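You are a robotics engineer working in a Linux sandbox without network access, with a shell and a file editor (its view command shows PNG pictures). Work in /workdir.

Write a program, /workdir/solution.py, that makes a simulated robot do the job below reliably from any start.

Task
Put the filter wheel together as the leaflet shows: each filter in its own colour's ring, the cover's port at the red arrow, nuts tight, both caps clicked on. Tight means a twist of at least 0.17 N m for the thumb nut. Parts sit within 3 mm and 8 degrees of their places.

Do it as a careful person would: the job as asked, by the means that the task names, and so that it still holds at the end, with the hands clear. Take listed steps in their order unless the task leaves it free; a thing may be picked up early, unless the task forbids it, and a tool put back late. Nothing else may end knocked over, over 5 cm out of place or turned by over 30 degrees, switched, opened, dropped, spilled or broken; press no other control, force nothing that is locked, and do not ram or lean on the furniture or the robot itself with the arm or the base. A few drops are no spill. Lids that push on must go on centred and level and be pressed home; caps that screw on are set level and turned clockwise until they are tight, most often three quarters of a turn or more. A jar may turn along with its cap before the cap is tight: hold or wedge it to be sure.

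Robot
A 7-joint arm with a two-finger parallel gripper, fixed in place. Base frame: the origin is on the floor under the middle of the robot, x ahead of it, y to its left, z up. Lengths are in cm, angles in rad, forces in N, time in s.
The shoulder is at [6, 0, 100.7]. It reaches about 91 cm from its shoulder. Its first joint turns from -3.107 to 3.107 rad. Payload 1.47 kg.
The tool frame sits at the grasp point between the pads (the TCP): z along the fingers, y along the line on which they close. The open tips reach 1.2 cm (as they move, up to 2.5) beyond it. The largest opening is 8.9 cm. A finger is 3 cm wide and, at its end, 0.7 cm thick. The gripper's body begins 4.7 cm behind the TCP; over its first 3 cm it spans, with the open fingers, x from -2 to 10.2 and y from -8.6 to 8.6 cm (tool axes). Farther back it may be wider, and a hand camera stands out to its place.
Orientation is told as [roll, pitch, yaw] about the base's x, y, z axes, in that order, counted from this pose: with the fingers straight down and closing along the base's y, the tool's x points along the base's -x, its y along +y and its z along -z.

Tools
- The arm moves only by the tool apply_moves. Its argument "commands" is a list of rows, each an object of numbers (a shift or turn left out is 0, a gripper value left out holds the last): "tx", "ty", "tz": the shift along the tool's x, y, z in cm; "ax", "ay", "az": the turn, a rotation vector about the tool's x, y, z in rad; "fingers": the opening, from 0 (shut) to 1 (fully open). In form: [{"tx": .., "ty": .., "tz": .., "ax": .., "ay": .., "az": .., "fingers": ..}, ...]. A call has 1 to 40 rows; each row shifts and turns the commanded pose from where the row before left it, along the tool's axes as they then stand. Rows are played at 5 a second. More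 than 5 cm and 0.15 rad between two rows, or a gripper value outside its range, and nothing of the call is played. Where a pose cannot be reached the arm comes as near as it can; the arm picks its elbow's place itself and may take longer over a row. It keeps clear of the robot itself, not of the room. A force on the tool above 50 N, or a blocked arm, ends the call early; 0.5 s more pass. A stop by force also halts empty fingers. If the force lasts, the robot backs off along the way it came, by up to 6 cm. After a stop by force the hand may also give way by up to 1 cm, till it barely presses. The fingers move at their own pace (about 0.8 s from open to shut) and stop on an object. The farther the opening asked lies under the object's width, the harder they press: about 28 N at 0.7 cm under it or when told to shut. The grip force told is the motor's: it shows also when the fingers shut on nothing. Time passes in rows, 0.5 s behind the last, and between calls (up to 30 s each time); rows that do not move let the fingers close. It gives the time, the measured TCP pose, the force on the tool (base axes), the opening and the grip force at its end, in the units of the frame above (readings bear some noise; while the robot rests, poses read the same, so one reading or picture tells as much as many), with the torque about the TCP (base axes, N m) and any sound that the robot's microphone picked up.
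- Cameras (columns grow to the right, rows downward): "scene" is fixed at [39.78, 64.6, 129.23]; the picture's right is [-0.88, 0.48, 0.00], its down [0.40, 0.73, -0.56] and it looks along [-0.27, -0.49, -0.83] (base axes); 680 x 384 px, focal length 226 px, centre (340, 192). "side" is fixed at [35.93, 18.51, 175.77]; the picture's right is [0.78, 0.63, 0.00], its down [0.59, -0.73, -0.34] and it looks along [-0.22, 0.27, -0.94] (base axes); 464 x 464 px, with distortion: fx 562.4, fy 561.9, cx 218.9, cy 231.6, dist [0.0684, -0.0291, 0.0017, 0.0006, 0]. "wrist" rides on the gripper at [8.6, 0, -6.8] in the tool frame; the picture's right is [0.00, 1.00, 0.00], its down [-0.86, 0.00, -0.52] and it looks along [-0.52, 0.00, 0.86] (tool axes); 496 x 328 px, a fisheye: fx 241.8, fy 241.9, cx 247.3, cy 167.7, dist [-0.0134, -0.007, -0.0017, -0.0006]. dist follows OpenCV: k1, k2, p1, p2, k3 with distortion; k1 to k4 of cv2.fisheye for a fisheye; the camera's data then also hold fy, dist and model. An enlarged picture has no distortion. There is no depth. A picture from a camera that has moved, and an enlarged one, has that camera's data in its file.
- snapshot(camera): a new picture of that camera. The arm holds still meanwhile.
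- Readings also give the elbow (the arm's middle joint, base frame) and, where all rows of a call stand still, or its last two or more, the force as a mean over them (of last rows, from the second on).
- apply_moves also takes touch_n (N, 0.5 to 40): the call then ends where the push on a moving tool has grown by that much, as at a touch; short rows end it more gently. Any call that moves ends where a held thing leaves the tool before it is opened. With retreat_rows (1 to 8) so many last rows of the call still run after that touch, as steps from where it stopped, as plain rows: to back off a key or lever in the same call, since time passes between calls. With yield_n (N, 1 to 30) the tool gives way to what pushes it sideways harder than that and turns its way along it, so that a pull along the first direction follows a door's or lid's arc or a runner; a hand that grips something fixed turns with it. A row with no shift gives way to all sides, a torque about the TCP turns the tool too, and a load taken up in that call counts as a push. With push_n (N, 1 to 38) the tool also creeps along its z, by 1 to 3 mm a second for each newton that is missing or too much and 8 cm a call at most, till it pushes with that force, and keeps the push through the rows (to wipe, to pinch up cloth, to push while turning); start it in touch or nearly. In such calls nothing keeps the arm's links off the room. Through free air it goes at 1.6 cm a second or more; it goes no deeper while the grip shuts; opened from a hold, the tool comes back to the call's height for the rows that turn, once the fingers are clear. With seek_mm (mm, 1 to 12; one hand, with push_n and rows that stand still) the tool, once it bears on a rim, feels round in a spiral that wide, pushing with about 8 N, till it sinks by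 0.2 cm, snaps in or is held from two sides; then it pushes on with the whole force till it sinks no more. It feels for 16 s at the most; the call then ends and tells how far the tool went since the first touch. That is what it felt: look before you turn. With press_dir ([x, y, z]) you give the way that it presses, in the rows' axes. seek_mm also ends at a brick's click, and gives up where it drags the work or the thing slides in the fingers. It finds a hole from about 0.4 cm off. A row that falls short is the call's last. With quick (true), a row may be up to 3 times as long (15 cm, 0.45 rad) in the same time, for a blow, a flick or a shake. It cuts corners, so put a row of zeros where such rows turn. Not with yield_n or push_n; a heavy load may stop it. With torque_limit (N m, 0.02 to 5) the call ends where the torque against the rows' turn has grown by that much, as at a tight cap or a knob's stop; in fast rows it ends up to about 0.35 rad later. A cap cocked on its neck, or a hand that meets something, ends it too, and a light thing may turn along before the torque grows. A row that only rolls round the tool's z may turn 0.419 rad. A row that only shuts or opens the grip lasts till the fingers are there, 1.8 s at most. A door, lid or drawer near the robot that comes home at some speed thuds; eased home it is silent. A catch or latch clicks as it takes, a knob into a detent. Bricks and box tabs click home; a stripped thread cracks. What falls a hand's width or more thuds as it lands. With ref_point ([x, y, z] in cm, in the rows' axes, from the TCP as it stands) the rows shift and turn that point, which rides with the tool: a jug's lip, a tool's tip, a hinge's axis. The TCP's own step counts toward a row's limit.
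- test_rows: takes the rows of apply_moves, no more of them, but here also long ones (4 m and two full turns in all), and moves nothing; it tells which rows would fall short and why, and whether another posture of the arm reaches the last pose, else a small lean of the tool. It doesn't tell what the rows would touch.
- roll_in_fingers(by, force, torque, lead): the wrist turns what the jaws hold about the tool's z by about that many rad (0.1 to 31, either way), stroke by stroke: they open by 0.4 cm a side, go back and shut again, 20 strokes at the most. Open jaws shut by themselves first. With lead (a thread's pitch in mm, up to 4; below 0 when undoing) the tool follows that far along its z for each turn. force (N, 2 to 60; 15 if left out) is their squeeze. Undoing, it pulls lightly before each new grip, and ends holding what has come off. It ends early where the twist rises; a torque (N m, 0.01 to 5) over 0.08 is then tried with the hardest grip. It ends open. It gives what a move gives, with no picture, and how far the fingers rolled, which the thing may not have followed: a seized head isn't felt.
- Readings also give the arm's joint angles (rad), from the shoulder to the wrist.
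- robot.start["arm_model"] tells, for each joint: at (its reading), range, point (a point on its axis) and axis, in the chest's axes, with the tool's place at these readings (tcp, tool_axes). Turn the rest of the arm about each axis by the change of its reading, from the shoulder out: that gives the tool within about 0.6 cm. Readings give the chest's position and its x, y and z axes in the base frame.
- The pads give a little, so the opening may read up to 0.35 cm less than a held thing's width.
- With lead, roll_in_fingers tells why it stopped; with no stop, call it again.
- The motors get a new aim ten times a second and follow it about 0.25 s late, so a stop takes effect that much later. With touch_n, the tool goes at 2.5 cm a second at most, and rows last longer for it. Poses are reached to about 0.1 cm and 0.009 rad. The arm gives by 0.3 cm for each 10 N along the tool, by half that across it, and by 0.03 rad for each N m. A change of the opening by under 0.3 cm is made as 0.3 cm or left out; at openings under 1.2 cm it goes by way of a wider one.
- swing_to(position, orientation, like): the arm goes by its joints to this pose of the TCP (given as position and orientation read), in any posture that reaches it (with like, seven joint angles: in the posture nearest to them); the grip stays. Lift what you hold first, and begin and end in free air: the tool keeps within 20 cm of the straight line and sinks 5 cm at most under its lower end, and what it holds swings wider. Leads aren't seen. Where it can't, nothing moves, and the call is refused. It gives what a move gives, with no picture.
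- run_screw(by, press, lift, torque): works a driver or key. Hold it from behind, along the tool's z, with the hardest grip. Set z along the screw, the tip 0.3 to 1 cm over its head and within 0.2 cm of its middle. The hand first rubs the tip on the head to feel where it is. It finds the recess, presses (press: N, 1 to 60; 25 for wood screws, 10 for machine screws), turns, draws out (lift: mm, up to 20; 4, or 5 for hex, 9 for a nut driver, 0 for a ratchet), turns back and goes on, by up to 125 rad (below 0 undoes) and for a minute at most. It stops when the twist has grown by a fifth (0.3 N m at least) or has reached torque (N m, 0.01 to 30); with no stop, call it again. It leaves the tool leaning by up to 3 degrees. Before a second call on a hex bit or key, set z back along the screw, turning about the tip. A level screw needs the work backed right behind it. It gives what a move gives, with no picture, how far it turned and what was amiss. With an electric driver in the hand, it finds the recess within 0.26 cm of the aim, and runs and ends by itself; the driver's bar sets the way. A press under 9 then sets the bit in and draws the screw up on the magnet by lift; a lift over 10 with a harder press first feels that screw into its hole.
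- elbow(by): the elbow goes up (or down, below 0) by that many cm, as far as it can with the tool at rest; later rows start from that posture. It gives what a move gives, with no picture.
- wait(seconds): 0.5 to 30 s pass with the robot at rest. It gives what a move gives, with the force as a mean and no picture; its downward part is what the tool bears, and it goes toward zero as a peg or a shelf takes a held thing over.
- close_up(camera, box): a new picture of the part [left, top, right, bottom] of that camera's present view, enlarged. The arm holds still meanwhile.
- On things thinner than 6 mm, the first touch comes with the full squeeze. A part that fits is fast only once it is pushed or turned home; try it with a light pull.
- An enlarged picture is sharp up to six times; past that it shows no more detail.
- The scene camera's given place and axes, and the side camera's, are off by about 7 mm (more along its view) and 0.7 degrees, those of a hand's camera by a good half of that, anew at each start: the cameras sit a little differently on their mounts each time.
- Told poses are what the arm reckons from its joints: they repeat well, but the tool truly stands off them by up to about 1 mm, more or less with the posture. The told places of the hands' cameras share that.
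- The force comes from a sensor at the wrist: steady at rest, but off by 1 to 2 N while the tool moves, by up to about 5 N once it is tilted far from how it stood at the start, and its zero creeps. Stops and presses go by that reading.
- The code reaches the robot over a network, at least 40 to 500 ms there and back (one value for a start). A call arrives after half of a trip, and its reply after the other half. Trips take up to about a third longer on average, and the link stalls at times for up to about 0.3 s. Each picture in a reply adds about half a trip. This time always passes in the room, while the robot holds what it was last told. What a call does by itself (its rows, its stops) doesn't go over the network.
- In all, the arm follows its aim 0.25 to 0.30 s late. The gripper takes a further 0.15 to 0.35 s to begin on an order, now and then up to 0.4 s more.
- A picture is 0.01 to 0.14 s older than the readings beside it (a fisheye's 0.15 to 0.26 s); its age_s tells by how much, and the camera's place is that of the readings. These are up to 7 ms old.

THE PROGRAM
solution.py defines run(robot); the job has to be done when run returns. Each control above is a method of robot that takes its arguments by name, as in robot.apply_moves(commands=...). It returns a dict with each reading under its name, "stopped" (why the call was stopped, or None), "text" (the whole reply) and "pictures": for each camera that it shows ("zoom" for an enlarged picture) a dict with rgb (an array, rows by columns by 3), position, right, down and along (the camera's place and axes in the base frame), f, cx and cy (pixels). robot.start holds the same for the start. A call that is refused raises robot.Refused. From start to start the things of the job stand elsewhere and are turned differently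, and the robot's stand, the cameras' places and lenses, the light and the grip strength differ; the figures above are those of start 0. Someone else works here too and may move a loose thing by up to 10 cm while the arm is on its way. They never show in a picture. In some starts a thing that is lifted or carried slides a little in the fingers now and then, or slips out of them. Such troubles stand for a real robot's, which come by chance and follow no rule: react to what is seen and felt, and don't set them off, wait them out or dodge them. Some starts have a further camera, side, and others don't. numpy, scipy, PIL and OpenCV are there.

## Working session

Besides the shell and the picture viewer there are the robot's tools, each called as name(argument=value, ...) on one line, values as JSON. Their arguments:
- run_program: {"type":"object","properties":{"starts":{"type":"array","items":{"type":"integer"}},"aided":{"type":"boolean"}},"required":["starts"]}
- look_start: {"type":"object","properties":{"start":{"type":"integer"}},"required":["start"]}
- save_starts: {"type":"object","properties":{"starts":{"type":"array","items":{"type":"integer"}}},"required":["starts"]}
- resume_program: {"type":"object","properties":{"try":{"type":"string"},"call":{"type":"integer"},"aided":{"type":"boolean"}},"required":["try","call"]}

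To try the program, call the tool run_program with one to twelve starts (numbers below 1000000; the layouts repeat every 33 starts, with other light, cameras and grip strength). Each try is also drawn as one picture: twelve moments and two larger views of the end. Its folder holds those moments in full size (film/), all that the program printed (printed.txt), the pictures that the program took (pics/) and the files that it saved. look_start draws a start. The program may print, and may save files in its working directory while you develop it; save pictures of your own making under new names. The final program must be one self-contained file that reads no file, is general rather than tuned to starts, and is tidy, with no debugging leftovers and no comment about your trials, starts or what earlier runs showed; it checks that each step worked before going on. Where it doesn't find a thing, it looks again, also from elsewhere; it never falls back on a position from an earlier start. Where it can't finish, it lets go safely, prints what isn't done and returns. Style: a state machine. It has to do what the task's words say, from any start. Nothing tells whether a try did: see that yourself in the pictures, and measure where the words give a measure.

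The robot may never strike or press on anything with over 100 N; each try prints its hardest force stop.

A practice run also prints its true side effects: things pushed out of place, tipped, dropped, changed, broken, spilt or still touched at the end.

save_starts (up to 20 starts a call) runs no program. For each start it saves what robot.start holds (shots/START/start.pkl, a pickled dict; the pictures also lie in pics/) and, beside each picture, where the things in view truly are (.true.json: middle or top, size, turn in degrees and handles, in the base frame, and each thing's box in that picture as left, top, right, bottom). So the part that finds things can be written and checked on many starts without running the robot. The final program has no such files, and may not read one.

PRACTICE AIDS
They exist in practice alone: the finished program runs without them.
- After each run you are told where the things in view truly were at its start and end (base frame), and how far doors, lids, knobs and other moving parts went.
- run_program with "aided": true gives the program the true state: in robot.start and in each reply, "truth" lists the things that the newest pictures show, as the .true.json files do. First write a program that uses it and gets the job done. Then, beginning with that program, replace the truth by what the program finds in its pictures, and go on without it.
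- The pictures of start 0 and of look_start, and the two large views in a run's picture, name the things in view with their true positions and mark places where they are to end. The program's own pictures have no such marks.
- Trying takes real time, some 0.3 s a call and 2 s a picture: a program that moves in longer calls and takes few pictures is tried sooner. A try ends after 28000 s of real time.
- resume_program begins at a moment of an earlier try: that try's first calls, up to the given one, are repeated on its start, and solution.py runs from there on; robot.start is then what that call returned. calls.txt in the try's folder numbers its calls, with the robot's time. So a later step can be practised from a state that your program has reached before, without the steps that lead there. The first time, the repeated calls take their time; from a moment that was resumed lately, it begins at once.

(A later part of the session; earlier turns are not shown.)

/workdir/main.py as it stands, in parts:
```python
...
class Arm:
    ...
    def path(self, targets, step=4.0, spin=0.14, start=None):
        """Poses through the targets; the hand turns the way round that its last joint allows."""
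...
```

```bash
cd /workdir; cat src/*.py > main.py; cp main.py solution.py; python3 -c "import solution"; python3 -m pyflakes solution.py 2>&1 | head; awk 'length>120' solution.py | wc -l; grep -n -i "truth\|pickle\|open(\|trial\|debug\|TODO\|start [0-9]\|earlier run\|print(" solution.py; python3 - <<'E'
import ast,re,collections
s=open('/workdir/solution.py').read(); t=ast.parse(s)
names=[n.name for n in ast.walk(t) if isinstance(n,(ast.FunctionDef,ast.ClassDef))]+[x.id for n in ast.walk(t) if isinstance(n,ast.Assign) for tg in n.targets for x in ast.walk(tg) if isinstance(x,ast.Name) and x.id.isupper()]
print([n for n in set(names) if len(re.findall(r'\b'+n+r'\b',s,flags=re.I))<2])
E
cat src/40_arm.py
```

```text
python3.13: No module named pyflakes
0
1490:                print(f"{self.step.name if self.steps else 'looking round'}: {trouble}")
1494:        print("Not done: " + ", ".join(left) if left else "The filter wheel is put together.")
1526:            print("Not found: " + ", ".join(kind.name for kind in KIT if self.bench.lacks(kind)))
['__matmul__', '__add__', '__call__']
# ----------------------------------------------------------------------- arm

class Trouble(Exception):
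    """A step did not work out."""


class Arm:
    """Moves the tool between poses in the base frame, and keeps the arm's last reading."""

    FULL_OPENING = 8.9
    SWIVEL = 0.5  # keeps the elbow away from the robot's mast
    SCATTER = 0.12  # cm; a miss this small is mostly chance, so only a third of it is made good

    def __init__(self, robot):
        self.robot, self.reading, self.model = robot, robot.start, robot.start["arm_model"]
        self.chest = Pose(robot.start["chest position"], np.array(robot.start["chest axes"]).T)
        self.shoulder = self.chest(self.model["point"][1])
        self.aim = self.tool

    @property
    def tool(self):
        return Pose(self.reading["position"],
                    Rotation.from_euler("xyz", self.reading["orientation"]).as_matrix() @ FINGERS_DOWN)

    @property
    def opening(self):
        return self.reading["grip_width"]

    @property
    def force(self):
        return np.array(self.reading.get("mean force", self.reading["wrist_force"]))

    @property
    def joints(self):
        return np.array(self.reading["joint angles"])

    @property
    def drawn_in(self):
        """The present aim, brought near enough for the arm to rise from there."""
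        return Pose(self.within(self.aim.p, 60.0), self.aim.R)

    def bearing(self, point):
        return np.arctan2(point[1] - self.shoulder[1], point[0] - self.shoulder[0])

    def reach(self, point):
        return np.linalg.norm((point - self.shoulder)[:2])

    def point(self, reach, bearing, z):
        return np.r_[self.shoulder[:2], z] + reach * heading(bearing)

    def within(self, point, reach):
        return self.point(min(self.reach(point), reach), self.bearing(point), point[2])

    def forward(self, joints):
        """The tool's pose, and the elbow's swivel: how far it hangs to the right of the line to the wrist."""
        link, points = self.chest, []
        for point, axis, angle in zip(self.model["point"], self.model["axis"], joints - self.model["at"]):
            points.append(link(point))
            spin = turn(angle * unit(np.array(axis)))
            link = link @ Pose(point - spin @ point, spin)
        right = unit(np.cross(points[5] - points[1], UP))
        above = np.cross(right, unit(points[5] - points[1]))
        elbow = points[3] - points[1]
        tool = link @ Pose(self.model["tcp"], np.array(self.model["tool_axes"]).T)
        return tool, np.arctan2(elbow @ right, elbow @ above)

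    def posture(self, pose, swivel):
        """Joint angles for a pose with the elbow at that swivel; the last one may lie beyond its range."""
        def error(joints):
            tool, now = self.forward(joints)
            return np.r_[(pose.p - tool.p) / 30, turn_of(pose.R @ tool.R.T), swivel - now]

        bearing = self.bearing(pose.p)
        joints = np.array([bearing - 0.5, 0.3, 0.6, 2.0, -0.2, 1.1, wrap(bearing - hand_yaw(pose) - np.pi)])
        for _ in range(25):
            miss = error(joints)
            if np.abs(miss).max() < 2e-3:
                break
            slopes = np.array([(miss - error(joints + 1e-4 * axis)) / 1e-4 for axis in np.eye(7)]).T
            joints = joints + np.clip(np.linalg.solve(slopes.T @ slopes + 1e-3 * np.eye(7), slopes.T @ miss), -0.3, 0.3)
        return joints

    def roll_free_yaw(self, point):
        """The hand's yaw at which the last joint stands in the middle of its range, with the tool at `point`."""
        yaw = self.bearing(point) - np.pi
        return yaw + self.posture(hand_down(self.within(point, 65.0), yaw), self.SWIVEL / 2)[6]

    def between(self, start, end, twist, step, spin):
        """Poses from start to end on an arc round the shoulder, with the hand turning by `twist` about the vertical."""
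        lean = turn_of(turn(-twist * UP) @ end.R @ start.R.T)
        first, last = (np.array([self.reach(pose.p), self.bearing(pose.p), pose.p[2]]) for pose in (start, end))
        length = np.linalg.norm((last - first) * [1, max(first[0], last[0]), 1])
        count = int(max(1, np.ceil(length / step), np.ceil((abs(twist) + np.linalg.norm(lean)) / spin)))
        return [Pose(self.point(*first + t * (last - first)), turn(t * twist * UP) @ turn(t * lean) @ start.R)
                for t in np.arange(1, count + 1) / count]

    def path(self, targets, step=4.0, spin=0.14, start=None):
        """Poses through the targets; the hand turns the way round that its last joint allows."""
        poses, last, roll = [], self.tool, self.joints[6]
        for target in [start or self.aim, *targets]:
            twist = wrap(hand_yaw(target) - hand_yaw(last))
            roll += self.bearing(target.p) - self.bearing(last.p) - twist
            if abs(twist) > 0.3:
                twist, roll = twist + roll - wrap(roll), wrap(roll)
            poses += self.between(last, target, twist, step, spin) if poses else [target]
            last = target
        return poses

    @staticmethod
    def rows(poses):
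        steps = [a.inv @ b for a, b in zip(poses, poses[1:])]
        return [dict(zip(("tx", "ty", "tz", "ax", "ay", "az"), map(float, [*s.p, *turn_of(s.R)]))) for s in steps]

    def can_reach(self, *targets):
        poses = self.path(targets, step=15.0, spin=0.8)
        return "would fall short" not in self.robot.test_rows(commands=self.rows(poses[:41]))

    def note(self, reading, poses=()):
        """Keeps a reading, and the pose that the arm is now told to hold; True if it went through all the poses."""
        self.reading = reading
        complete = bool(poses) and not reading["stopped"] and "out of reach" not in reading["text"]
        self.aim = poses[-1] if complete else self.tool
        if poses and "on the row's line" in reading["text"]:
            self.aim.R = min(poses, key=lambda pose: np.linalg.norm(pose.p - self.aim.p)).R
        return complete

    def move(self, *targets, opening=None, step=4.0, still=0, **options):
        """Goes through the targets; False if a touch, a force or the arm's reach ended that early."""
        poses = self.path(targets, step)
        poses += [poses[-1]] * still
        for first in range(0, len(poses) - 1, 40):
            rows = self.rows(poses[first:first + 41])
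            if opening is not None:
                rows[0]["fingers"] = float(opening / self.FULL_OPENING)
            if not self.note(self.robot.apply_moves(commands=rows, **options), poses[first:first + 41]):
                return False
        return True

    def go(self, *targets, within=0.16, **options):
        """A move through free air that ends at rest, `within` cm of the last target by the arm's own reading."""
        for _ in range(4):
            if not self.move(*targets, still=3, **options):
                raise Trouble("the arm did not get there: " + str(self.reading["stopped"] or "out of reach"))
            off = self.tool.p - self.aim.p
            askew = np.linalg.norm(turn_of(self.aim.R.T @ self.tool.R)) > 0.012
            chance = unit(off) * min(np.linalg.norm(off), self.SCATTER) * 2 / 3
            self.aim, targets = Pose(self.tool.p - chance, self.tool.R if askew else self.aim.R), targets[-1:]
            if np.linalg.norm(off[:2]) < within and abs(off[2]) < 0.16 and not askew:
                break

    def set_fingers(self, opening):
        rows = [{"fingers": float(opening / self.FULL_OPENING)}, {"tz": 0.0}]
        self.note(self.robot.apply_moves(commands=rows), [self.aim])

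    def mind_elbow(self):
        """Raises an elbow that has sunk towards the robot's mast."""
        if self.forward(self.joints)[1] < -0.2:
            self.note(self.robot.elbow(by=15.0), [self.aim])

    def swing(self, pose):
        """Goes by the joints into the working posture; False if there is no way."""
        orientation = Rotation.from_matrix(pose.R @ FINGERS_DOWN).as_euler("xyz").tolist()
        like = np.clip(self.posture(pose, self.SWIVEL), *np.array(self.model["range"]).T).tolist()
        try:
            reading = self.robot.swing_to(position=pose.p.tolist(), orientation=orientation, like=like)
        except self.robot.Refused:
            return False
        return self.note(reading, [pose])


class Camera:
    """Takes views with the hand's camera."""

    def __init__(self, arm):
        self.arm, self.lens = arm, arm.robot.start["pictures"]["wrist"]
        self.told = arm.tool.inv @ camera_pose(self.lens)
        self.mount = Pose(self.told.p, self.told.R)

    def _view(self, picture):
        tool = Pose(self.arm.tool.p, camera_pose(picture).R @ self.told.R.T)
        return View(picture, tool, self.mount, [(hand_shape(self.arm.opening), tool)])

    def wide(self):
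        return self._view(self.arm.robot.snapshot(camera="wrist")["pictures"]["wrist"])

    def close(self, points):
        """An enlarged view that holds those points, as far as they lie in the camera's sight."""
        size = np.array(self.lens["rgb"].shape[1::-1])
        rays = (self.arm.tool @ self.mount).inv(points)
        pixels = np.clip(to_pixels(self.lens, rays), size / 2 - [190, size[1] / 2], size / 2 + [190, size[1] / 2])
        middle, half = (pixels.max(0) + pixels.min(0)) / 2, np.maximum(np.ptp(pixels, axis=0) / 2 + 4, 35)
        box = np.r_[np.maximum(middle - half, 0), np.minimum(middle + half, size)]
        return self._view(self.arm.robot.close_up(camera="wrist", box=[int(v) for v in box])["pictures"]["zoom"])

    def looking_down(self, eye, yaw):
        """The tool's pose at which the camera looks straight down from `eye`."""
        axes = turn(yaw * UP) @ np.array([[0.0, 1, 0], [1, 0, 0], [0, 0, -1]])
        return Pose(eye, axes) @ self.mount.inv
```

```bash
cd /workdir; sed -n '1,/^def stencil_of/p' src/30_vision.py
```

```text
# -------------------------------------------------------------------- vision

SHARED_ERROR = 0.25  # neighbouring edge points err alike, so each counts only this much
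EDGE_BIAS = 0.008  # cm; light and blur make a part look so much larger or smaller, and so nearer or farther
SEARCH_SPAN = 2.4  # cm each way, round a spot where a small part may lie


def camera_pose(picture):
    u, _, vt = np.linalg.svd(np.array([picture["right"], picture["down"], picture["along"]], float).T)
    return Pose(picture["position"], u @ vt)


def to_pixels(lens, rays):
    """Directions in a camera's frame as pixels, for a pinhole or a fisheye."""
    off_axis = np.maximum(np.hypot(rays[..., 0], rays[..., 1]), 1e-9)
    if lens.get("model") == "fisheye":
        angle = np.arctan2(off_axis, rays[..., 2])
        spread = angle * np.polyval([*lens["dist"][::-1], 1], np.minimum(angle, 1.5) ** 2) / off_axis
    else:
        spread = 1 / np.maximum(rays[..., 2], 1e-3)
    return rays[..., :2] * spread[..., None] * [lens["f"], lens.get("fy", lens["f"])] + [lens["cx"], lens["cy"]]


def to_rays(lens, pixels):
    flat = (pixels - [lens["cx"], lens["cy"]]) / [lens["f"], lens.get("fy", lens["f"])]
    if lens.get("model") != "fisheye":
        return unit(np.c_[flat, np.ones(len(flat))])
    angle = bent = np.linalg.norm(flat, axis=1)
    for _ in range(4):
        angle = bent / np.polyval([*lens["dist"][::-1], 1], angle ** 2)
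    return np.c_[unit(flat) * np.sin(angle)[:, None], np.cos(angle)]


class View:
    """A picture of the hand's camera, the tool's pose at that moment, and what is known to block the sight."""

    def __init__(self, picture, tool, mount, blockers):
        self.lens, self.tool, self.mount, self.blockers = picture, tool, mount, blockers
        self.image = cv2.GaussianBlur(picture["rgb"].astype(np.float32), (0, 0), 1.0)
        self.size = np.array(self.image.shape[1::-1])
        noise = np.median(np.linalg.norm(self.image[::3, 2:] - self.image[::3, :-2], axis=2)) / 2
        self.faintest = np.clip(3.2 * noise, 1.2, 4.0)  # a weaker slope than this may be mere noise

    @property
    def camera(self):
        return self.tool @ self.mount

    def behind(self, blockers):
        """The same view, with more things in the way."""
        view = copy.copy(self)
        view.blockers = self.blockers + list(blockers)
        return view

    def within(self, frame):
        """The same view, told in the frame of that pose."""
        view = copy.copy(self)
        view.tool, view.blockers = frame.inv @ self.tool, [(shape, frame.inv @ pose) for shape, pose in self.blockers]
        return view

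    def pixels(self, points):
        return to_pixels(self.lens, self.camera.inv(points))

    def sees(self, points):
        pixels = self.pixels(points)
        seen = ((pixels > 3) & (pixels < self.size - 4)).all(1) & (unit(self.camera.inv(points))[:, 2] > 0.55)
        for shape, pose in self.blockers:
            seen &= ~shape.hides(pose.inv(points), pose.inv(self.camera.p), 0.05)
        return seen

    def sample(self, pixels):
        grid = pixels.astype(np.float32)
        return cv2.remap(self.image, grid[..., 0], grid[..., 1], cv2.INTER_CUBIC, borderMode=cv2.BORDER_REPLICATE)

    def colours(self, points):
        """The colours of those points that are in sight."""
        points = points[self.sees(points)]
        return self.sample(self.pixels(points[None]))[0] if len(points) else np.zeros((0, 3))

    def match(self, shape, pose, reach):
        """Seeks the shape's edges within `reach` cm of where `pose` puts them.

        Gives the points that were matched (part's frame), for each the normal of the plane through the camera
        and the edge found (camera's frame), their weights, and how many points were in sight.
        """
        rows = shape.edges(pose.inv(self.camera.p))
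        own, tangents, chamfers, _ = rows[self.sees(pose(rows[:, 0]))].transpose(1, 0, 2)
        if len(own) < 3:
            return np.zeros((0, 3)), np.zeros((0, 3)), np.zeros(0), 0
        pixels = self.pixels(pose(own))
        along = unit(self.pixels(pose(own + 0.01 * tangents)) - pixels)
        across = along[:, ::-1] * [-1, 1]
        grain = np.median(np.linalg.norm(pose(own) - self.camera.p, axis=1)) / self.lens["f"]
        span = int(np.clip(reach / grain, 3, 40))
        steps = np.arange(-span - 1.5, span + 1.6, 0.5)
        lines = pixels[:, None] + steps[:, None] * across[:, None]
        profile = sum(self.sample(lines + side * along[:, None]) for side in (-2, 0, 2)) / 3
        slope = np.linalg.norm(profile[:, 4:] - profile[:, :-4], axis=2) / 2
        before, here, after, steps = slope[:, :-2], slope[:, 1:-1], slope[:, 2:], steps[3:-3]
        merit = np.sqrt(here) * np.exp(-0.5 * (steps / (0.8 * span)) ** 2) * ((here >= before) & (here > after))
        best = np.arange(len(own)), merit.argmax(1)
        shift = 0.25 * (before[best] - after[best]) / np.minimum(before[best] - 2 * here[best] + after[best], -1e-6)
        found = pixels + (steps[best[1]] + np.clip(shift, -0.5, 0.5))[:, None] * across
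        normals = unit(np.cross(to_rays(self.lens, found), to_rays(self.lens, found + along)))
        off = [np.abs(self.misses(points, normals, pose)[0]) for points in (own, own + chamfers)]
        own = own + chamfers * (off[1] < off[0])[:, None]
        good = (merit[best] > 0) & (here[best] > self.faintest)
        weights = here[best] ** 2 / (here[best] ** 2 + 6) / np.hypot(0.008, 0.3 * grain) ** 2
        return own[good], normals[good], weights[good], len(own)

    def misses(self, own, normals, pose):
        """How far each matched point lies off its edge (cm), and the direction in which that is measured."""
        normals = normals @ self.camera.R.T
        return ((pose(own) - self.camera.p) * normals).sum(1), normals

    def plan(self, centre, span, grain):
        """The picture laid onto the level plane through `centre`, `span` cm each way, and where that is in sight."""
        steps = np.arange(-round(span / grain), round(span / grain) + 1) * grain
        points = centre + np.stack([*np.meshgrid(steps, steps), np.zeros((len(steps),) * 2)], -1)
        shrink = grain * self.lens["f"] / np.linalg.norm(centre - self.camera.p)
        image = cv2.GaussianBlur(self.image, (0, 0), 0.5 * shrink) if shrink > 2 else self.image
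        pixels = self.pixels(points).astype(np.float32)
        flat = cv2.remap(image, pixels[..., 0], pixels[..., 1], cv2.INTER_LINEAR, borderMode=cv2.BORDER_REPLICATE)
        coarse = points[::2, ::2]
        seen = self.sees(coarse.reshape(-1, 3)).reshape(coarse.shape[:2]).repeat(2, 0).repeat(2, 1)
        return flat, seen[:len(steps), :len(steps)]

    def edge_plan(self, centre, span, grain):
        """The plan's edge directions as two maps: the cosine and the sine of the doubled angle."""
        flat, seen = self.plan(centre, span, grain)
        dx, dy = (cv2.Sobel(flat, cv2.CV_32F, *order, scale=1 / 8) for order in ((1, 0), (0, 1)))
        xx, yy, xy = (dx * dx).sum(2), (dy * dy).sum(2), (dx * dy).sum(2)
        gain = seen / (xx + yy + (0.04 * flat.mean(2) + 1) ** 2)
        return np.dstack([(yy - xx) * gain, -2 * xy * gain]).astype(np.float32)


class Fit:
    """A fitted pose with its `count` edge points in sight, of which those that were matched lie off by `misses`.

    `support` is the share of them that the pictures bear out; `score` also weighs how closely they do.
    """

    def __init__(self, pose, misses, count):
        self.pose, self.misses, self.count = pose, misses, count
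        self.support = np.sum(np.abs(misses) < 1) / max(count, 20)
        self.score = np.sum(np.exp(-2 * np.square(misses))) / max(count, 20)


def fit(views, shape, pose, slack, reaches=(0.3, 0.2, 0.12, 0.07, 0.05), prior=None, frame=np.eye(3)):
    """Moves a shape onto the edges in the views.

    `slack` tells how far it may stray from `prior` (or the first pose): three shifts and three turns in `frame`.
    """
    prior = prior or pose
    axes = np.kron(np.eye(2), frame)
    stiffness = axes @ np.diag(1 / np.square(np.maximum(slack, 1e-5))) @ axes.T
    for reach in reaches:
        matches = [(view, *view.match(shape, pose, reach)) for view in views]
        for _ in range(4):
            normal = stiffness.copy()
            push = stiffness @ np.r_[prior.p - pose.p, turn_of(prior.R @ pose.R.T)]
            for view, own, normals, weights, _ in matches:
                miss, direction = view.misses(own, normals, pose)
                weights = SHARED_ERROR * weights / (1 + miss ** 2 / ((0.25 * reach) ** 2 + 1 / weights))
                slopes = np.c_[direction, np.cross(own @ pose.R.T, direction)]
                weighted = slopes.T * weights
                if len(own) > 1:
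                    outward = (own - own.mean(0)) @ pose.R.T / np.linalg.norm(own.std(0))
                    swell = EDGE_BIAS * (direction * outward).sum(1)
                    weighted -= np.outer(weighted @ swell, weights * swell) / (1 + weights @ swell ** 2)
                normal += weighted @ slopes
                push -= weighted @ miss
            step = np.linalg.solve(normal, push)
            pose = Pose(pose.p + step[:3], turn(step[3:]) @ pose.R)
    misses, count = [], 0
    for view in views:
        own, normals, _, seen = view.match(shape, pose, 0.15)
        grain = np.linalg.norm(pose.p - view.camera.p) / view.lens["f"]
        misses.extend(view.misses(own, normals, pose)[0] / max(0.035, 0.9 * grain))
        count += seen
    return Fit(pose, misses, count)


def best_fit(views, shape, starts, slack, **options):
    return max((fit(views, shape, start, slack, **options) for start in starts), key=lambda result: result.score)


def fit_any_way_up(views, kind, middle, floors):
    """Fits a small part that stands, lies or leans at one of the heights `floors`, near the line of sight of `middle`.

    More edges borne out count for more.
    """
    def merit(result):
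        return result.score * result.count ** 0.5

    def rough(pose):
        rise, lean = 0.3 * (len(views) > 1 or len(floors) > 1), 0.1 * (abs(np.sin(2 * pose.tilt)) > 0.1)
        return fit(views, kind.shape, pose, (0.5, 0.5, rise, lean, lean, 0.2), (0.35, 0.2, 0.12))

    def refined(pose):
        """Each view is judged with a little play of its own, for the arm's error."""
        pose = fit(views, kind.shape, pose, [0.3] * 3 + [0.1] * 3, (0.15, 0.1, 0.07)).pose
        fits = [fit([view], kind.shape, pose, [0.06] * 3 + [0.02] * 3, (0.1, 0.05)) for view in views]
        return Fit(pose, np.concatenate([each.misses for each in fits]), sum(each.count for each in fits))

    likeliest = sorted(map(rough, locate_any_way_up(views, kind, middle, floors)), key=merit)[-10:]
    return max((refined(result.pose @ end) for result in likeliest for end in (Pose(), kind.end_for_end)), key=merit)


def closed_end_as_top(views, kind, pose):
    """Of the two poses of a cap that shows both its ends, the one whose top is the more even of them."""
    face = np.concatenate([share * kind.radius * heading(np.arange(30.0)) for share in np.arange(0.1, 0.95, 0.1)])
    poses, unevenness = (pose, pose @ kind.end_for_end), []
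    for end in (each @ Pose(kind.height * UP) for each in poses):
        view = max(views, key=lambda view: unit(end.inv(view.camera.p))[2])
        colours = view.colours(end(face))
        if unit(end.inv(view.camera.p))[2] < 0.12 or len(colours) < 0.7 * len(face):
            return pose
        unevenness.append(colours.std(0).sum() / colours.mean(0).sum())
    return poses[int(np.argmin(unevenness))]


def peaks(scores, centre, grain, most):
    """The best places in a stack of score maps around `centre`, as (score, place, index of the map)."""
    best, which = np.max(scores, 0), np.argmax(scores, 0)
    found = []
    for _ in range(most):
        row, column = np.unravel_index(best.argmax(), best.shape)
        offset = np.array([column - best.shape[1] // 2, row - best.shape[0] // 2, 0]) * grain
        found.append((float(best[row, column]), centre + offset, which[row, column]))
        cv2.circle(best, (int(column), int(row)), int(1.8 / grain), -9.0, -1)
    return found


def stencil_of(edges, half, grain):
```

```bash
cd /workdir; rm -rf w/src_036; cp -r src w/src_036; md5sum solution.py main.py; ls runs | sed 's/.*_start//' | sort -n | uniq | tail -5
```

```text
2a1c85237ac43bce5e18982e5052fe35  solution.py
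2a1c85237ac43bce5e18982e5052fe35  main.py
186
187
191
194
196
```

run_program(starts=[213,214,215,216,217,218,219,220,221,222,223,224], aided=false)

```text
start 213: the program ran to its end; ended at 988 s after 323 calls; force stops 0; side effects: none; picture: runs/036_start213/film.png
truly, at the start (base frame, cm): filter wheel base middle [15.2, 51.4, 78.6], turned -68.0 degrees; filter disc middle [-6.0, 36.1, 75.0], turned -176.0 degrees; camera filter middle [45.4, 46.3, 74.7], turned -173.0 degrees; camera filter middle [16.3, 33.9, 74.7], turned -93.0 degrees; camera filter middle [38.4, 38.3, 74.7], turned 14.0 degrees; camera filter middle [54.9, 47.4, 74.7], turned -66.0 degrees; camera filter middle [44.3, 33.6, 74.7], turned -99.0 degrees; camera filter middle [32.2, 55.3, 74.7], turned 7.0 degrees; wheel cover middle [-12.0, 56.2, 77.1], turned 16.0 degrees; shaft cap middle [29.7, 48.5, 74.6], turned 13.0 degrees; thumb nut middle [33.2, 37.2, 74.7], turned 25.0 degrees; thumb nut middle [35.7, 50.5, 74.7], turned 98.0 degrees; dust cap middle [42.4, 60.5, 74.6], turned 98.0 degrees
truly, at the end (base frame, cm): filter wheel base middle [15.2, 51.4, 78.6], turned -69.0 degrees; filter disc middle [15.2, 51.4, 79.4], turned -68.0 degrees; camera filter middle [11.0, 49.8, 79.3], turned -171.0 degrees; camera filter middle [14.5, 47.0, 79.3], turned -92.0 degrees; camera filter middle [18.7, 48.6, 79.3], turned 14.0 degrees; camera filter middle [19.4, 53.1, 79.3], turned -65.0 degrees; camera filter middle [15.8, 55.8, 79.3], turned -101.0 degrees; camera filter middle [11.6, 54.2, 79.3], turned 9.0 degrees; wheel cover middle [15.2, 51.5, 81.1], turned -69.0 degrees; shaft cap middle [15.2, 51.4, 81.0], turned 14.0 degrees; thumb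 nut middle [12.0, 59.3, 83.1], turned 66.0 degrees; thumb nut middle [18.3, 43.4, 83.1], turned 127.0 degrees; dust cap middle [11.0, 49.8, 83.8], turned 99.0 degrees; leaflet middle [23.0, 78.1, 87.3], turned -7.0 degrees
The filter wheel is put together.

start 214: the program ran to its end; ended at 1178 s after 385 calls; force stops 0; side effects: none; picture: runs/036_start214/film.png
truly, at the start (base frame, cm): filter wheel base middle [14.2, 53.7, 78.6], turned -96.0 degrees; filter disc middle [-11.0, 38.0, 75.0], turned -48.0 degrees; camera filter middle [36.4, 40.1, 74.7], turned 15.0 degrees; camera filter middle [20.3, 33.1, 74.7], turned 29.0 degrees; camera filter middle [40.5, 48.3, 74.7], turned -137.0 degrees; camera filter middle [48.4, 59.8, 74.7], turned -110.0 degrees; camera filter middle [29.2, 36.0, 74.7], turned -147.0 degrees; camera filter middle [21.3, 38.4, 74.7], turned 1.0 degrees; wheel cover middle [-12.7, 59.8, 77.1], turned 21.0 degrees; shaft cap middle [19.4, 68.1, 74.6], turned -26.0 degrees; thumb nut middle [27.6, 60.8, 74.7], turned -125.0 degrees; thumb nut middle [40.8, 58.8, 74.7], turned 74.0 degrees; dust cap middle [31.6, 68.9, 74.6], turned 95.0 degrees
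truly, at the end (base frame, cm): filter wheel base middle [14.2, 53.6, 78.6], turned -97.0 degrees; filter disc middle [14.2, 53.6, 79.4], turned -96.0 degrees; camera filter middle [9.6, 54.1, 79.3], turned 20.0 degrees; camera filter middle [11.5, 50.1, 79.3], turned 36.0 degrees; camera filter middle [16.0, 49.6, 79.3], turned -133.0 degrees; camera filter middle [18.7, 53.1, 79.3], turned -106.0 degrees; camera filter middle [16.8, 57.3, 79.3], turned -142.0 degrees; camera filter middle [12.3, 57.8, 79.3], turned 5.0 degrees; wheel cover middle [14.2, 53.6, 81.1], turned -97.0 degrees; shaft cap middle [14.2, 53.6, 81.0], turned -22.0 degrees; thumb nut middle [15.1, 62.1, 83.1], turned -91.0 degrees; thumb nut middle [13.2, 45.2, 83.1], turned 125.0 degrees; dust cap middle [9.8, 54.2, 83.8], turned 98.0 degrees; leaflet middle [4.9, 86.2, 87.3], turned 2.0 degrees
filter 4: the part is not where it was
filter 6: the part is not where it was
The filter wheel is put together.

start 215: the program ran to its end; ended at 1095 s after 342 calls; force stops 0; side effects: none; picture: runs/036_start215/film.png
truly, at the start (base frame, cm): filter wheel base middle [12.8, 44.4, 78.6], turned 99.0 degrees; filter disc middle [-6.4, 35.2, 75.0], turned 167.0 degrees; camera filter middle [29.0, 31.5, 74.7], turned 104.0 degrees; camera filter middle [19.5, 28.7, 74.7], turned 60.0 degrees; camera filter middle [47.2, 28.0, 74.7], turned 132.0 degrees; camera filter middle [44.2, 36.3, 74.7], turned 119.0 degrees; camera filter middle [40.4, 47.3, 74.7], turned -37.0 degrees; camera filter middle [27.7, 41.5, 74.7], turned -175.0 degrees; wheel cover middle [-12.7, 53.7, 77.1], turned 0.0 degrees; shaft cap middle [16.4, 59.3, 74.6], turned -56.0 degrees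; thumb nut middle [36.5, 56.4, 74.7], turned -111.0 degrees; thumb nut middle [46.5, 48.4, 74.7], turned 132.0 degrees; dust cap middle [34.7, 63.9, 74.6], turned -125.0 degrees; leaflet middle [3.3, 76.7, 87.3], turned -8.0 degrees
truly, at the end (base frame, cm): filter wheel base middle [12.8, 44.3, 78.6], turned 99.0 degrees; filter disc middle [12.8, 44.4, 79.4], turned 100.0 degrees; camera filter middle [17.3, 45.1, 79.3], turned 107.0 degrees; camera filter middle [14.4, 48.6, 79.3], turned 43.0 degrees; camera filter middle [9.9, 47.9, 79.3], turned 132.0 degrees; camera filter middle [8.4, 43.6, 79.3], turned 118.0 degrees; camera filter middle [11.2, 40.2, 79.3], turned -36.0 degrees; camera filter middle [15.7, 40.9, 79.3], turned -175.0 degrees; wheel cover middle [12.8, 44.4, 81.1], turned 99.0 degrees; shaft cap middle [12.8, 44.3, 81.0], turned -56.0 degrees; thumb nut middle [14.1, 36.0, 83.1], turned -70.0 degrees; thumb nut middle [11.4, 52.7, 83.1], turned 180.0 degrees; dust cap middle [17.2, 45.1, 83.8], turned -126.0 degrees; leaflet middle [3.3, 76.7, 87.3], turned -8.0 degrees
filter 5: the part is not where it was
The filter wheel is put together.

start 216: the program ran to its end; ended at 973 s after 340 calls; force stops 0; side effects: none; picture: runs/036_start216/film.png
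truly, at the start (base frame, cm): filter wheel base middle [24.0, 45.5, 78.6], turned 0.0 degrees; filter disc middle [4.1, 35.7, 75.0], turned -93.0 degrees; camera filter middle [44.8, 43.7, 74.7], turned -90.0 degrees; camera filter middle [31.8, 31.7, 74.7], turned -65.0 degrees; camera filter middle [55.4, 32.7, 74.7], turned 42.0 degrees; camera filter middle [53.5, 55.3, 74.7], turned -135.0 degrees; camera filter middle [43.9, 37.3, 74.7], turned -10.0 degrees; camera filter middle [41.9, 52.3, 74.7], turned 15.0 degrees; wheel cover middle [-7.8, 56.6, 77.1], turned 97.0 degrees; shaft cap middle [38.7, 45.9, 74.6], turned -48.0 degrees; thumb nut middle [44.6, 58.9, 74.7], turned -123.0 degrees; thumb nut middle [47.6, 54.1, 74.7], turned -170.0 degrees; dust cap middle [38.2, 59.8, 74.6], turned 38.0 degrees
truly, at the end (base frame, cm): filter wheel base middle [24.0, 45.4, 78.6], turned 0.0 degrees; filter disc middle [24.0, 45.4, 79.4], turned -1.0 degrees; camera filter middle [24.0, 40.9, 79.3], turned -91.0 degrees; camera filter middle [27.9, 43.1, 79.3], turned -67.0 degrees; camera filter middle [28.0, 47.7, 79.3], turned 43.0 degrees; camera filter middle [24.1, 50.0, 79.3], turned -137.0 degrees; camera filter middle [20.2, 47.8, 79.3], turned -10.0 degrees; camera filter middle [20.1, 43.3, 79.3], turned 16.0 degrees; wheel cover middle [24.0, 45.5, 81.1], turned 0.0 degrees; shaft cap middle [24.0, 45.4, 81.0], turned -48.0 degrees; thumb nut middle [32.5, 45.4, 83.1], turned -111.0 degrees; thumb nut middle [15.5, 45.4, 83.1], turned -120.0 degrees; dust cap middle [24.0, 41.0, 83.8], turned 38.0 degrees; leaflet middle [24.6, 78.7, 87.3], turned 2.0 degrees
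The filter wheel is put together.

start 217: the program ran to its end; ended at 1076 s after 391 calls; force stops 0; side effects: none; picture: runs/036_start217/film.png
truly, at the start (base frame, cm): filter wheel base middle [16.2, 46.7, 78.6], turned -103.0 degrees; filter disc middle [-4.0, 35.0, 75.0], turned -69.0 degrees; camera filter middle [40.0, 42.8, 74.7], turned -124.0 degrees; camera filter middle [36.9, 37.1, 74.7], turned -69.0 degrees; camera filter middle [48.7, 38.7, 74.7], turned -93.0 degrees; camera filter middle [48.0, 51.8, 74.7], turned -70.0 degrees; camera filter middle [36.1, 31.6, 74.7], turned -99.0 degrees; camera filter middle [31.1, 41.6, 74.7], turned -9.0 degrees; wheel cover middle [-6.7, 58.1, 77.1], turned 6.0 degrees; shaft cap middle [31.4, 48.5, 74.6], turned -10.0 degrees; thumb nut middle [30.9, 57.1, 74.7], turned -16.0 degrees; thumb nut middle [55.9, 41.8, 74.7], turned 143.0 degrees; dust cap middle [40.7, 50.6, 74.6], turned 118.0 degrees
truly, at the end (base frame, cm): filter wheel base middle [16.2, 46.7, 78.6], turned -103.0 degrees; filter disc middle [16.2, 46.7, 79.4], turned -103.0 degrees; camera filter middle [11.8, 47.7, 79.3], turned -128.0 degrees; camera filter middle [13.1, 43.3, 79.3], turned -72.0 degrees; camera filter middle [17.5, 42.4, 79.3], turned -96.0 degrees; camera filter middle [20.5, 45.7, 79.3], turned -73.0 degrees; camera filter middle [19.3, 50.0, 79.3], turned -104.0 degrees; camera filter middle [14.9, 51.0, 79.3], turned -16.0 degrees; wheel cover middle [16.2, 46.7, 81.1], turned -103.0 degrees; shaft cap middle [16.2, 46.7, 81.0], turned -13.0 degrees; thumb nut middle [14.3, 38.4, 83.1], turned 20.0 degrees; thumb nut middle [18.0, 54.9, 83.1], turned -151.0 degrees;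 dust cap middle [11.8, 47.7, 83.8], turned 115.0 degrees; leaflet middle [3.1, 80.3, 87.3], turned -2.0 degrees
disc onto the shaft: the part has slipped out of the fingers
shaft cap: the part is not where it was
filter 3: the part has slipped out of the fingers
The filter wheel is put together.

start 218: the program ran to its end; ended at 1123 s after 393 calls; force stops 0; side effects: none; picture: runs/036_start218/film.png
truly, at the start (base frame, cm): filter wheel base middle [13.8, 52.2, 78.6], turned -2.0 degrees; filter disc middle [-7.7, 41.0, 75.0], turned 83.0 degrees; camera filter middle [37.5, 59.7, 74.7], turned 39.0 degrees; camera filter middle [16.6, 35.1, 74.7], turned 81.0 degrees; camera filter middle [45.6, 45.8, 74.7], turned -12.0 degrees; camera filter middle [50.8, 47.3, 74.7], turned -110.0 degrees; camera filter middle [21.8, 33.6, 74.7], turned -41.0 degrees; camera filter middle [29.5, 46.8, 74.7], turned 100.0 degrees; wheel cover middle [-12.8, 59.8, 77.1], turned 9.0 degrees; shaft cap middle [28.5, 54.9, 74.6], turned 34.0 degrees; thumb nut middle [34.8, 43.9, 74.7], turned 7.0 degrees; thumb nut middle [35.4, 65.5, 74.7], turned 80.0 degrees; dust cap middle [22.8, 65.6, 74.6], turned 40.0 degrees
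truly, at the end (base frame, cm): filter wheel base middle [13.8, 52.2, 78.6], turned -1.0 degrees; filter disc middle [13.8, 52.2, 79.4], turned -1.0 degrees; camera filter middle [13.6, 47.7, 79.3], turned 38.0 degrees; camera filter middle [17.6, 49.9, 79.3], turned 80.0 degrees; camera filter middle [17.7, 54.4, 79.3], turned 27.0 degrees; camera filter middle [13.9, 56.7, 79.3], turned -111.0 degrees; camera filter middle [9.9, 54.5, 79.3], turned -33.0 degrees; camera filter middle [9.8, 50.0, 79.3], turned 158.0 degrees; wheel cover middle [13.8, 52.3, 81.1], turned -2.0 degrees; shaft cap middle [13.8, 52.2, 81.0], turned 32.0 degrees; thumb nut middle [22.3, 51.9, 83.1], turned 33.0 degrees; thumb nut middle [5.3, 52.4, 83.1], turned 93.0 degrees; dust cap middle [13.7, 47.8, 83.8], turned 39.0 degrees; leaflet middle [2.4, 85.0, 87.3], turned -1.0 degrees
cover: the part has slipped out of the fingers
The filter wheel is put together.

start 219: the program ran to its end; ended at 1120 s after 340 calls; force stops 0; side effects: none; picture: runs/036_start219/film.png
truly, at the start (base frame, cm): filter wheel base middle [14.6, 48.8, 78.6], turned -126.0 degrees; filter disc middle [-13.1, 32.3, 75.0], turned -141.0 degrees; camera filter middle [37.7, 46.8, 74.7], turned -21.0 degrees; camera filter middle [21.3, 29.8, 74.7], turned 72.0 degrees; camera filter middle [46.6, 33.7, 74.7], turned 27.0 degrees; camera filter middle [53.8, 49.2, 74.7], turned -57.0 degrees; camera filter middle [41.6, 28.4, 74.7], turned 116.0 degrees; camera filter middle [32.7, 44.4, 74.7], turned 3.0 degrees; wheel cover middle [-11.4, 50.7, 77.1], turned -1.0 degrees; shaft cap middle [32.0, 50.0, 74.6], turned 2.0 degrees; thumb nut middle [31.7, 55.3, 74.7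], turned -18.0 degrees; thumb nut middle [47.3, 51.7, 74.7], turned -47.0 degrees; dust cap middle [31.5, 67.4, 74.6], turned -175.0 degrees
truly, at the end (base frame, cm): filter wheel base middle [14.6, 48.7, 78.6], turned -126.0 degrees; filter disc middle [14.6, 48.7, 79.4], turned -127.0 degrees; camera filter middle [10.9, 51.4, 79.3], turned -20.0 degrees; camera filter middle [10.4, 46.9, 79.3], turned 76.0 degrees; camera filter middle [14.1, 44.2, 79.3], turned 30.0 degrees; camera filter middle [18.2, 46.0, 79.3], turned -54.0 degrees; camera filter middle [18.7, 50.5, 79.3], turned 120.0 degrees; camera filter middle [15.1, 53.2, 79.3], turned 6.0 degrees; wheel cover middle [14.6, 48.7, 81.1], turned -126.0 degrees; shaft cap middle [14.6, 48.7, 81.0], turned 5.0 degrees; thumb nut middle [9.6, 41.8, 83.1], turned 23.0 degrees; thumb nut middle [19.6, 55.6, 83.1], turned -7.0 degrees; dust cap middle [11.0, 51.3, 83.8], turned -172.0 degrees; leaflet middle [0.9, 75.0, 87.3], turned 4.0 degrees
disc onto the shaft: the arm did not get there: out of reach
The filter wheel is put together.

start 220: the program ran to its end; ended at 982 s after 349 calls; force stops 0; side effects: none; picture: runs/036_start220/film.png
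truly, at the start (base frame, cm): filter wheel base middle [26.5, 45.5, 78.6], turned -84.0 degrees; filter disc middle [2.2, 41.4, 75.0], turned 70.0 degrees; camera filter middle [45.1, 54.7, 74.7], turned 141.0 degrees; camera filter middle [45.6, 45.6, 74.7], turned -13.0 degrees; camera filter middle [62.8, 35.9, 74.7], turned -85.0 degrees; camera filter middle [52.9, 57.3, 74.7], turned -45.0 degrees; camera filter middle [42.7, 40.1, 74.7], turned 111.0 degrees; camera filter middle [38.9, 54.0, 74.7], turned -11.0 degrees; wheel cover middle [1.6, 61.4, 77.1], turned -176.0 degrees; shaft cap middle [43.6, 60.2, 74.6], turned 133.0 degrees; thumb nut middle [32.5, 61.3, 74.7], turned 21.0 degrees; thumb nut middle [51.3, 50.2, 74.7], turned -130.0 degrees; dust cap middle [40.0, 66.8, 74.6], turned 107.0 degrees
truly, at the end (base frame, cm): filter wheel base middle [26.5, 45.5, 78.6], turned -84.0 degrees; filter disc middle [26.5, 45.5, 79.4], turned -84.0 degrees; camera filter middle [22.1, 45.1, 79.3], turned 137.0 degrees; camera filter middle [24.7, 41.5, 79.3], turned -16.0 degrees; camera filter middle [31.0, 46.0, 79.3], turned -50.0 degrees; camera filter middle [28.3, 49.7, 79.3], turned 106.0 degrees; camera filter middle [23.8, 49.2, 79.3], turned -15.0 degrees; wheel cover middle [26.5, 45.5, 81.1], turned -84.0 degrees; shaft cap middle [26.5, 45.5, 81.0], turned 130.0 degrees; thumb nut middle [25.6, 53.9, 83.1], turned 46.0 degrees; thumb nut middle [27.3, 37.0, 83.1], turned -94.0 degrees; dust cap middle [22.0, 45.0, 83.8], turned 104.0 degrees; leaflet middle [21.3, 83.5, 87.3], turned -7.0 degrees
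The filter wheel is put together.

start 221: the program ran to its end; ended at 1088 s after 363 calls; force stops 0; side effects: none; picture: runs/036_start221/film.png
truly, at the start (base frame, cm): filter wheel base middle [12.2, 50.3, 78.6], turned -176.0 degrees; filter disc middle [-11.6, 50.8, 75.0], turned -176.0 degrees; camera filter middle [41.3, 53.9, 74.7], turned 75.0 degrees; camera filter middle [28.9, 49.0, 74.7], turned -147.0 degrees; camera filter middle [45.7, 48.9, 74.7], turned -16.0 degrees; camera filter middle [48.1, 54.6, 74.7], turned -43.0 degrees; camera filter middle [35.8, 45.5, 74.7], turned -176.0 degrees; camera filter middle [33.8, 55.6, 74.7], turned 135.0 degrees; wheel cover middle [-5.5, 70.4, 77.1], turned -11.0 degrees; shaft cap middle [28.1, 68.6, 74.6], turned -138.0 degrees; thumb nut middle [38.2, 66.3, 74.7], turned 18.0 degrees; thumb nut middle [36.8, 77.4, 74.7], turned 155.0 degrees; dust cap middle [19.2, 71.1, 74.6], turned -159.0 degrees
truly, at the end (base frame, cm): filter wheel base middle [12.2, 50.2, 78.6], turned -176.0 degrees; filter disc middle [12.2, 50.3, 79.4], turned -176.0 degrees; camera filter middle [11.9, 54.8, 79.3], turned 79.0 degrees; camera filter middle [8.1, 52.3, 79.3], turned -111.0 degrees; camera filter middle [8.4, 47.8, 79.3], turned 19.0 degrees; camera filter middle [12.4, 45.8, 79.3], turned -36.0 degrees; camera filter middle [16.2, 48.2, 79.3], turned -177.0 degrees; camera filter middle [15.9, 52.8, 79.3], turned 139.0 degrees; wheel cover middle [12.2, 50.2, 81.1], turned -176.0 degrees; shaft cap middle [12.2, 50.2, 81.0], turned -134.0 degrees; thumb nut middle [20.6, 50.8, 83.1], turned 38.0 degrees; thumb nut middle [3.7, 49.7, 83.1], turned -151.0 degrees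; dust cap middle [11.9, 54.7, 83.8], turned -154.0 degrees; leaflet middle [16.9, 92.6, 87.3], turned -4.0 degrees
The filter wheel is put together.

start 222: the program ran to its end; ended at 1181 s after 357 calls; force stops 0; side effects: none; picture: runs/036_start222/film.png
truly, at the start (base frame, cm): filter wheel base middle [28.4, 35.2, 78.6], turned 88.0 degrees; filter disc middle [5.9, 35.5, 75.0], turned 178.0 degrees; camera filter middle [48.0, 45.0, 74.7], turned -97.0 degrees; camera filter middle [43.1, 31.6, 74.7], turned 70.0 degrees; camera filter middle [55.3, 30.2, 74.7], turned 71.0 degrees; camera filter middle [55.7, 41.0, 74.7], turned 50.0 degrees; camera filter middle [47.5, 50.5, 74.7], turned -20.0 degrees; camera filter middle [41.6, 46.7, 74.7], turned 69.0 degrees; wheel cover middle [5.4, 59.3, 77.1], turned 177.0 degrees; shaft cap middle [21.8, 60.7, 74.6], turned -55.0 degrees; thumb nut middle [35.0, 54.9, 74.7], turned 125.0 degrees; thumb nut middle [55.1, 59.4, 74.7], turned 180.0 degrees; dust cap middle [33.0, 61.1, 74.6], turned -144.0 degrees
truly, at the end (base frame, cm): filter wheel base middle [28.3, 35.1, 78.6], turned 88.0 degrees; filter disc middle [28.4, 35.1, 79.4], turned 86.0 degrees; camera filter middle [32.9, 34.9, 79.3], turned -102.0 degrees; camera filter middle [30.9, 38.9, 79.3], turned 65.0 degrees; camera filter middle [26.4, 39.2, 79.3], turned 67.0 degrees; camera filter middle [23.9, 35.3, 79.3], turned 46.0 degrees; camera filter middle [25.9, 31.4, 79.3], turned -24.0 degrees; camera filter middle [30.4, 31.1, 79.3], turned 65.0 degrees; wheel cover middle [28.4, 35.1, 81.1], turned 88.0 degrees; shaft cap middle [28.3, 35.1, 81.0], turned -58.0 degrees; thumb nut middle [28.7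, 43.6, 83.1], turned 143.0 degrees; thumb nut middle [28.0, 26.6, 83.1], turned -156.0 degrees; dust cap middle [32.9, 34.9, 83.8], turned -146.0 degrees
disc onto the shaft: the part is not where it was
The filter wheel is put together.

start 223: the program ran to its end; ended at 1056 s after 331 calls; force stops 0; side effects: none; picture: runs/036_start223/film.png
truly, at the start (base frame, cm): filter wheel base middle [8.0, 46.8, 78.6], turned 3.0 degrees; filter disc middle [-14.1, 36.8, 75.0], turned -94.0 degrees; camera filter middle [31.1, 43.9, 74.7], turned 110.0 degrees; camera filter middle [16.4, 34.8, 74.7], turned -23.0 degrees; camera filter middle [38.6, 34.9, 74.7], turned -157.0 degrees; camera filter middle [37.4, 53.3, 74.7], turned 162.0 degrees; camera filter middle [27.7, 36.8, 74.7], turned -168.0 degrees; camera filter middle [18.1, 59.1, 74.7], turned -178.0 degrees; wheel cover middle [-17.0, 57.2, 77.1], turned -149.0 degrees; shaft cap middle [24.7, 54.2, 74.6], turned 16.0 degrees; thumb nut middle [28.6, 61.9, 74.7], turned 46.0 degrees; thumb nut middle [36.5, 66.2, 74.7], turned -81.0 degrees; dust cap middle [11.5, 66.0, 74.6], turned -10.0 degrees
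truly, at the end (base frame, cm): filter wheel base middle [8.0, 46.7, 78.6], turned 3.0 degrees; filter disc middle [8.0, 46.8, 79.4], turned 2.0 degrees; camera filter middle [8.2, 42.3, 79.3], turned 113.0 degrees; camera filter middle [11.9, 44.7, 79.3], turned -11.0 degrees; camera filter middle [11.8, 49.2, 79.3], turned -115.0 degrees; camera filter middle [7.8, 51.3, 79.3], turned 165.0 degrees; camera filter middle [4.0, 48.9, 79.3], turned -146.0 degrees; camera filter middle [4.1, 44.4, 79.3], turned -128.0 degrees; wheel cover middle [7.9, 46.7, 81.1], turned 3.0 degrees; shaft cap middle [8.0, 46.7, 81.0], turned 19.0 degrees; thumb nut middle [-0.5, 46.3, 83.1], turned 99.0 degrees; thumb nut middle [16.5, 47.2, 83.1], turned -47.0 degrees; dust cap middle [8.2, 42.2, 83.8], turned -7.0 degrees; leaflet middle [6.3, 82.5, 87.3], turned -5.0 degrees
The filter wheel is put together.

start 224: the program ran to its end; ended at 1237 s after 393 calls; force stops 0; side effects: none; picture: runs/036_start224/film.png
truly, at the start (base frame, cm): filter wheel base middle [49.1, 22.3, 78.6], turned -45.0 degrees; filter disc middle [26.1, 29.1, 75.0], turned -20.0 degrees; camera filter middle [72.1, 6.1, 74.7], turned -175.0 degrees; camera filter middle [39.0, 10.4, 74.7], turned -99.0 degrees; camera filter middle [49.6, -2.4, 74.7], turned -54.0 degrees; camera filter middle [66.8, -5.1, 74.7], turned -73.0 degrees; camera filter middle [65.3, 10.6, 74.7], turned -28.0 degrees; camera filter middle [62.4, 4.6, 74.7], turned -110.0 degrees; wheel cover middle [37.3, 48.3, 77.1], turned -30.0 degrees; shaft cap middle [60.8, 12.5, 74.6], turned -45.0 degrees; thumb nut middle [68.9, 19.5, 74.7], turned -55.0 degrees; thumb nut middle [79.4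, 12.7, 74.7], turned -8.0 degrees; dust cap middle [65.9, 28.9, 74.6], turned 111.0 degrees
truly, at the end (base frame, cm): filter wheel base middle [49.0, 22.2, 78.6], turned -45.0 degrees; filter disc middle [49.1, 22.3, 79.4], turned -46.0 degrees; camera filter middle [45.8, 19.2, 79.3], turned -169.0 degrees; camera filter middle [50.1, 17.9, 79.3], turned -106.0 degrees; camera filter middle [53.5, 21.0, 79.3], turned -50.0 degrees; camera filter middle [52.3, 25.4, 79.3], turned -69.0 degrees; camera filter middle [48.1, 26.6, 79.3], turned -22.0 degrees; camera filter middle [44.8, 23.5, 79.3], turned -105.0 degrees; wheel cover middle [49.1, 22.2, 81.1], turned -45.0 degrees; shaft cap middle [49.0, 22.2, 81.0], turned -40.0 degrees; thumb nut middle [55.1, 16.2, 83.1], turned -34.0 degrees; thumb nut middle [43.0, 28.2, 83.1], turned 40.0 degrees; dust cap middle [45.9, 19.0, 83.8], turned 110.0 degrees; leaflet middle [71.6, 45.0, 87.3], turned -42.0 degrees
dust cap: the part has slipped out of the fingers
The filter wheel is put together.
```

```bash
cd /workdir; cat > w/z4.py <<'E'
import cv2,glob,numpy as np,json,os
ims=[]
for s in range(213,225):
    run=f'/workdir/runs/036_start{s}'
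    fs=sorted(glob.glob(run+'/pics/*_z*.png'),key=lambda f:int(os.path.basename(f).split('_')[0]))
    # the last enlarged picture that shows many saturated hues: the loaded disc just before the cover goes on
    best=None
    for f in fs:
        im=cv2.imread(f); h=cv2.cvtColor(cv2.resize(im,(160,160)),cv2.COLOR_BGR2HSV).reshape(-1,3).astype(int)
        ok=(h[:,1]>110)&(h[:,2]>50); H=h[ok,0]
        c=[((H<5)|(H>172)).sum(),((H>18)&(H<32)).sum(),((H>45)&(H<85)).sum(),((H>105)&(H<122)).sum(),((H>126)&(H<150)).sum()]
        if min(c[:4])>25: best=f
    im=cv2.imread(best); im=cv2.resize(im,(320,300),interpolation=cv2.INTER_AREA); cv2.putText(im,f'{s} {os.path.basename(best)[:3]}/{os.path.basename(fs[-1])[:3]}',(4,20),0,.6,(0,255,255),2); ims.append(im)
cv2.imwrite('/workdir/w/a.png',np.vstack([np.hstack(ims[k:k+4]) for k in range(0,12,4)]))
E
python3 w/z4.py
```

```text
(no output)
```

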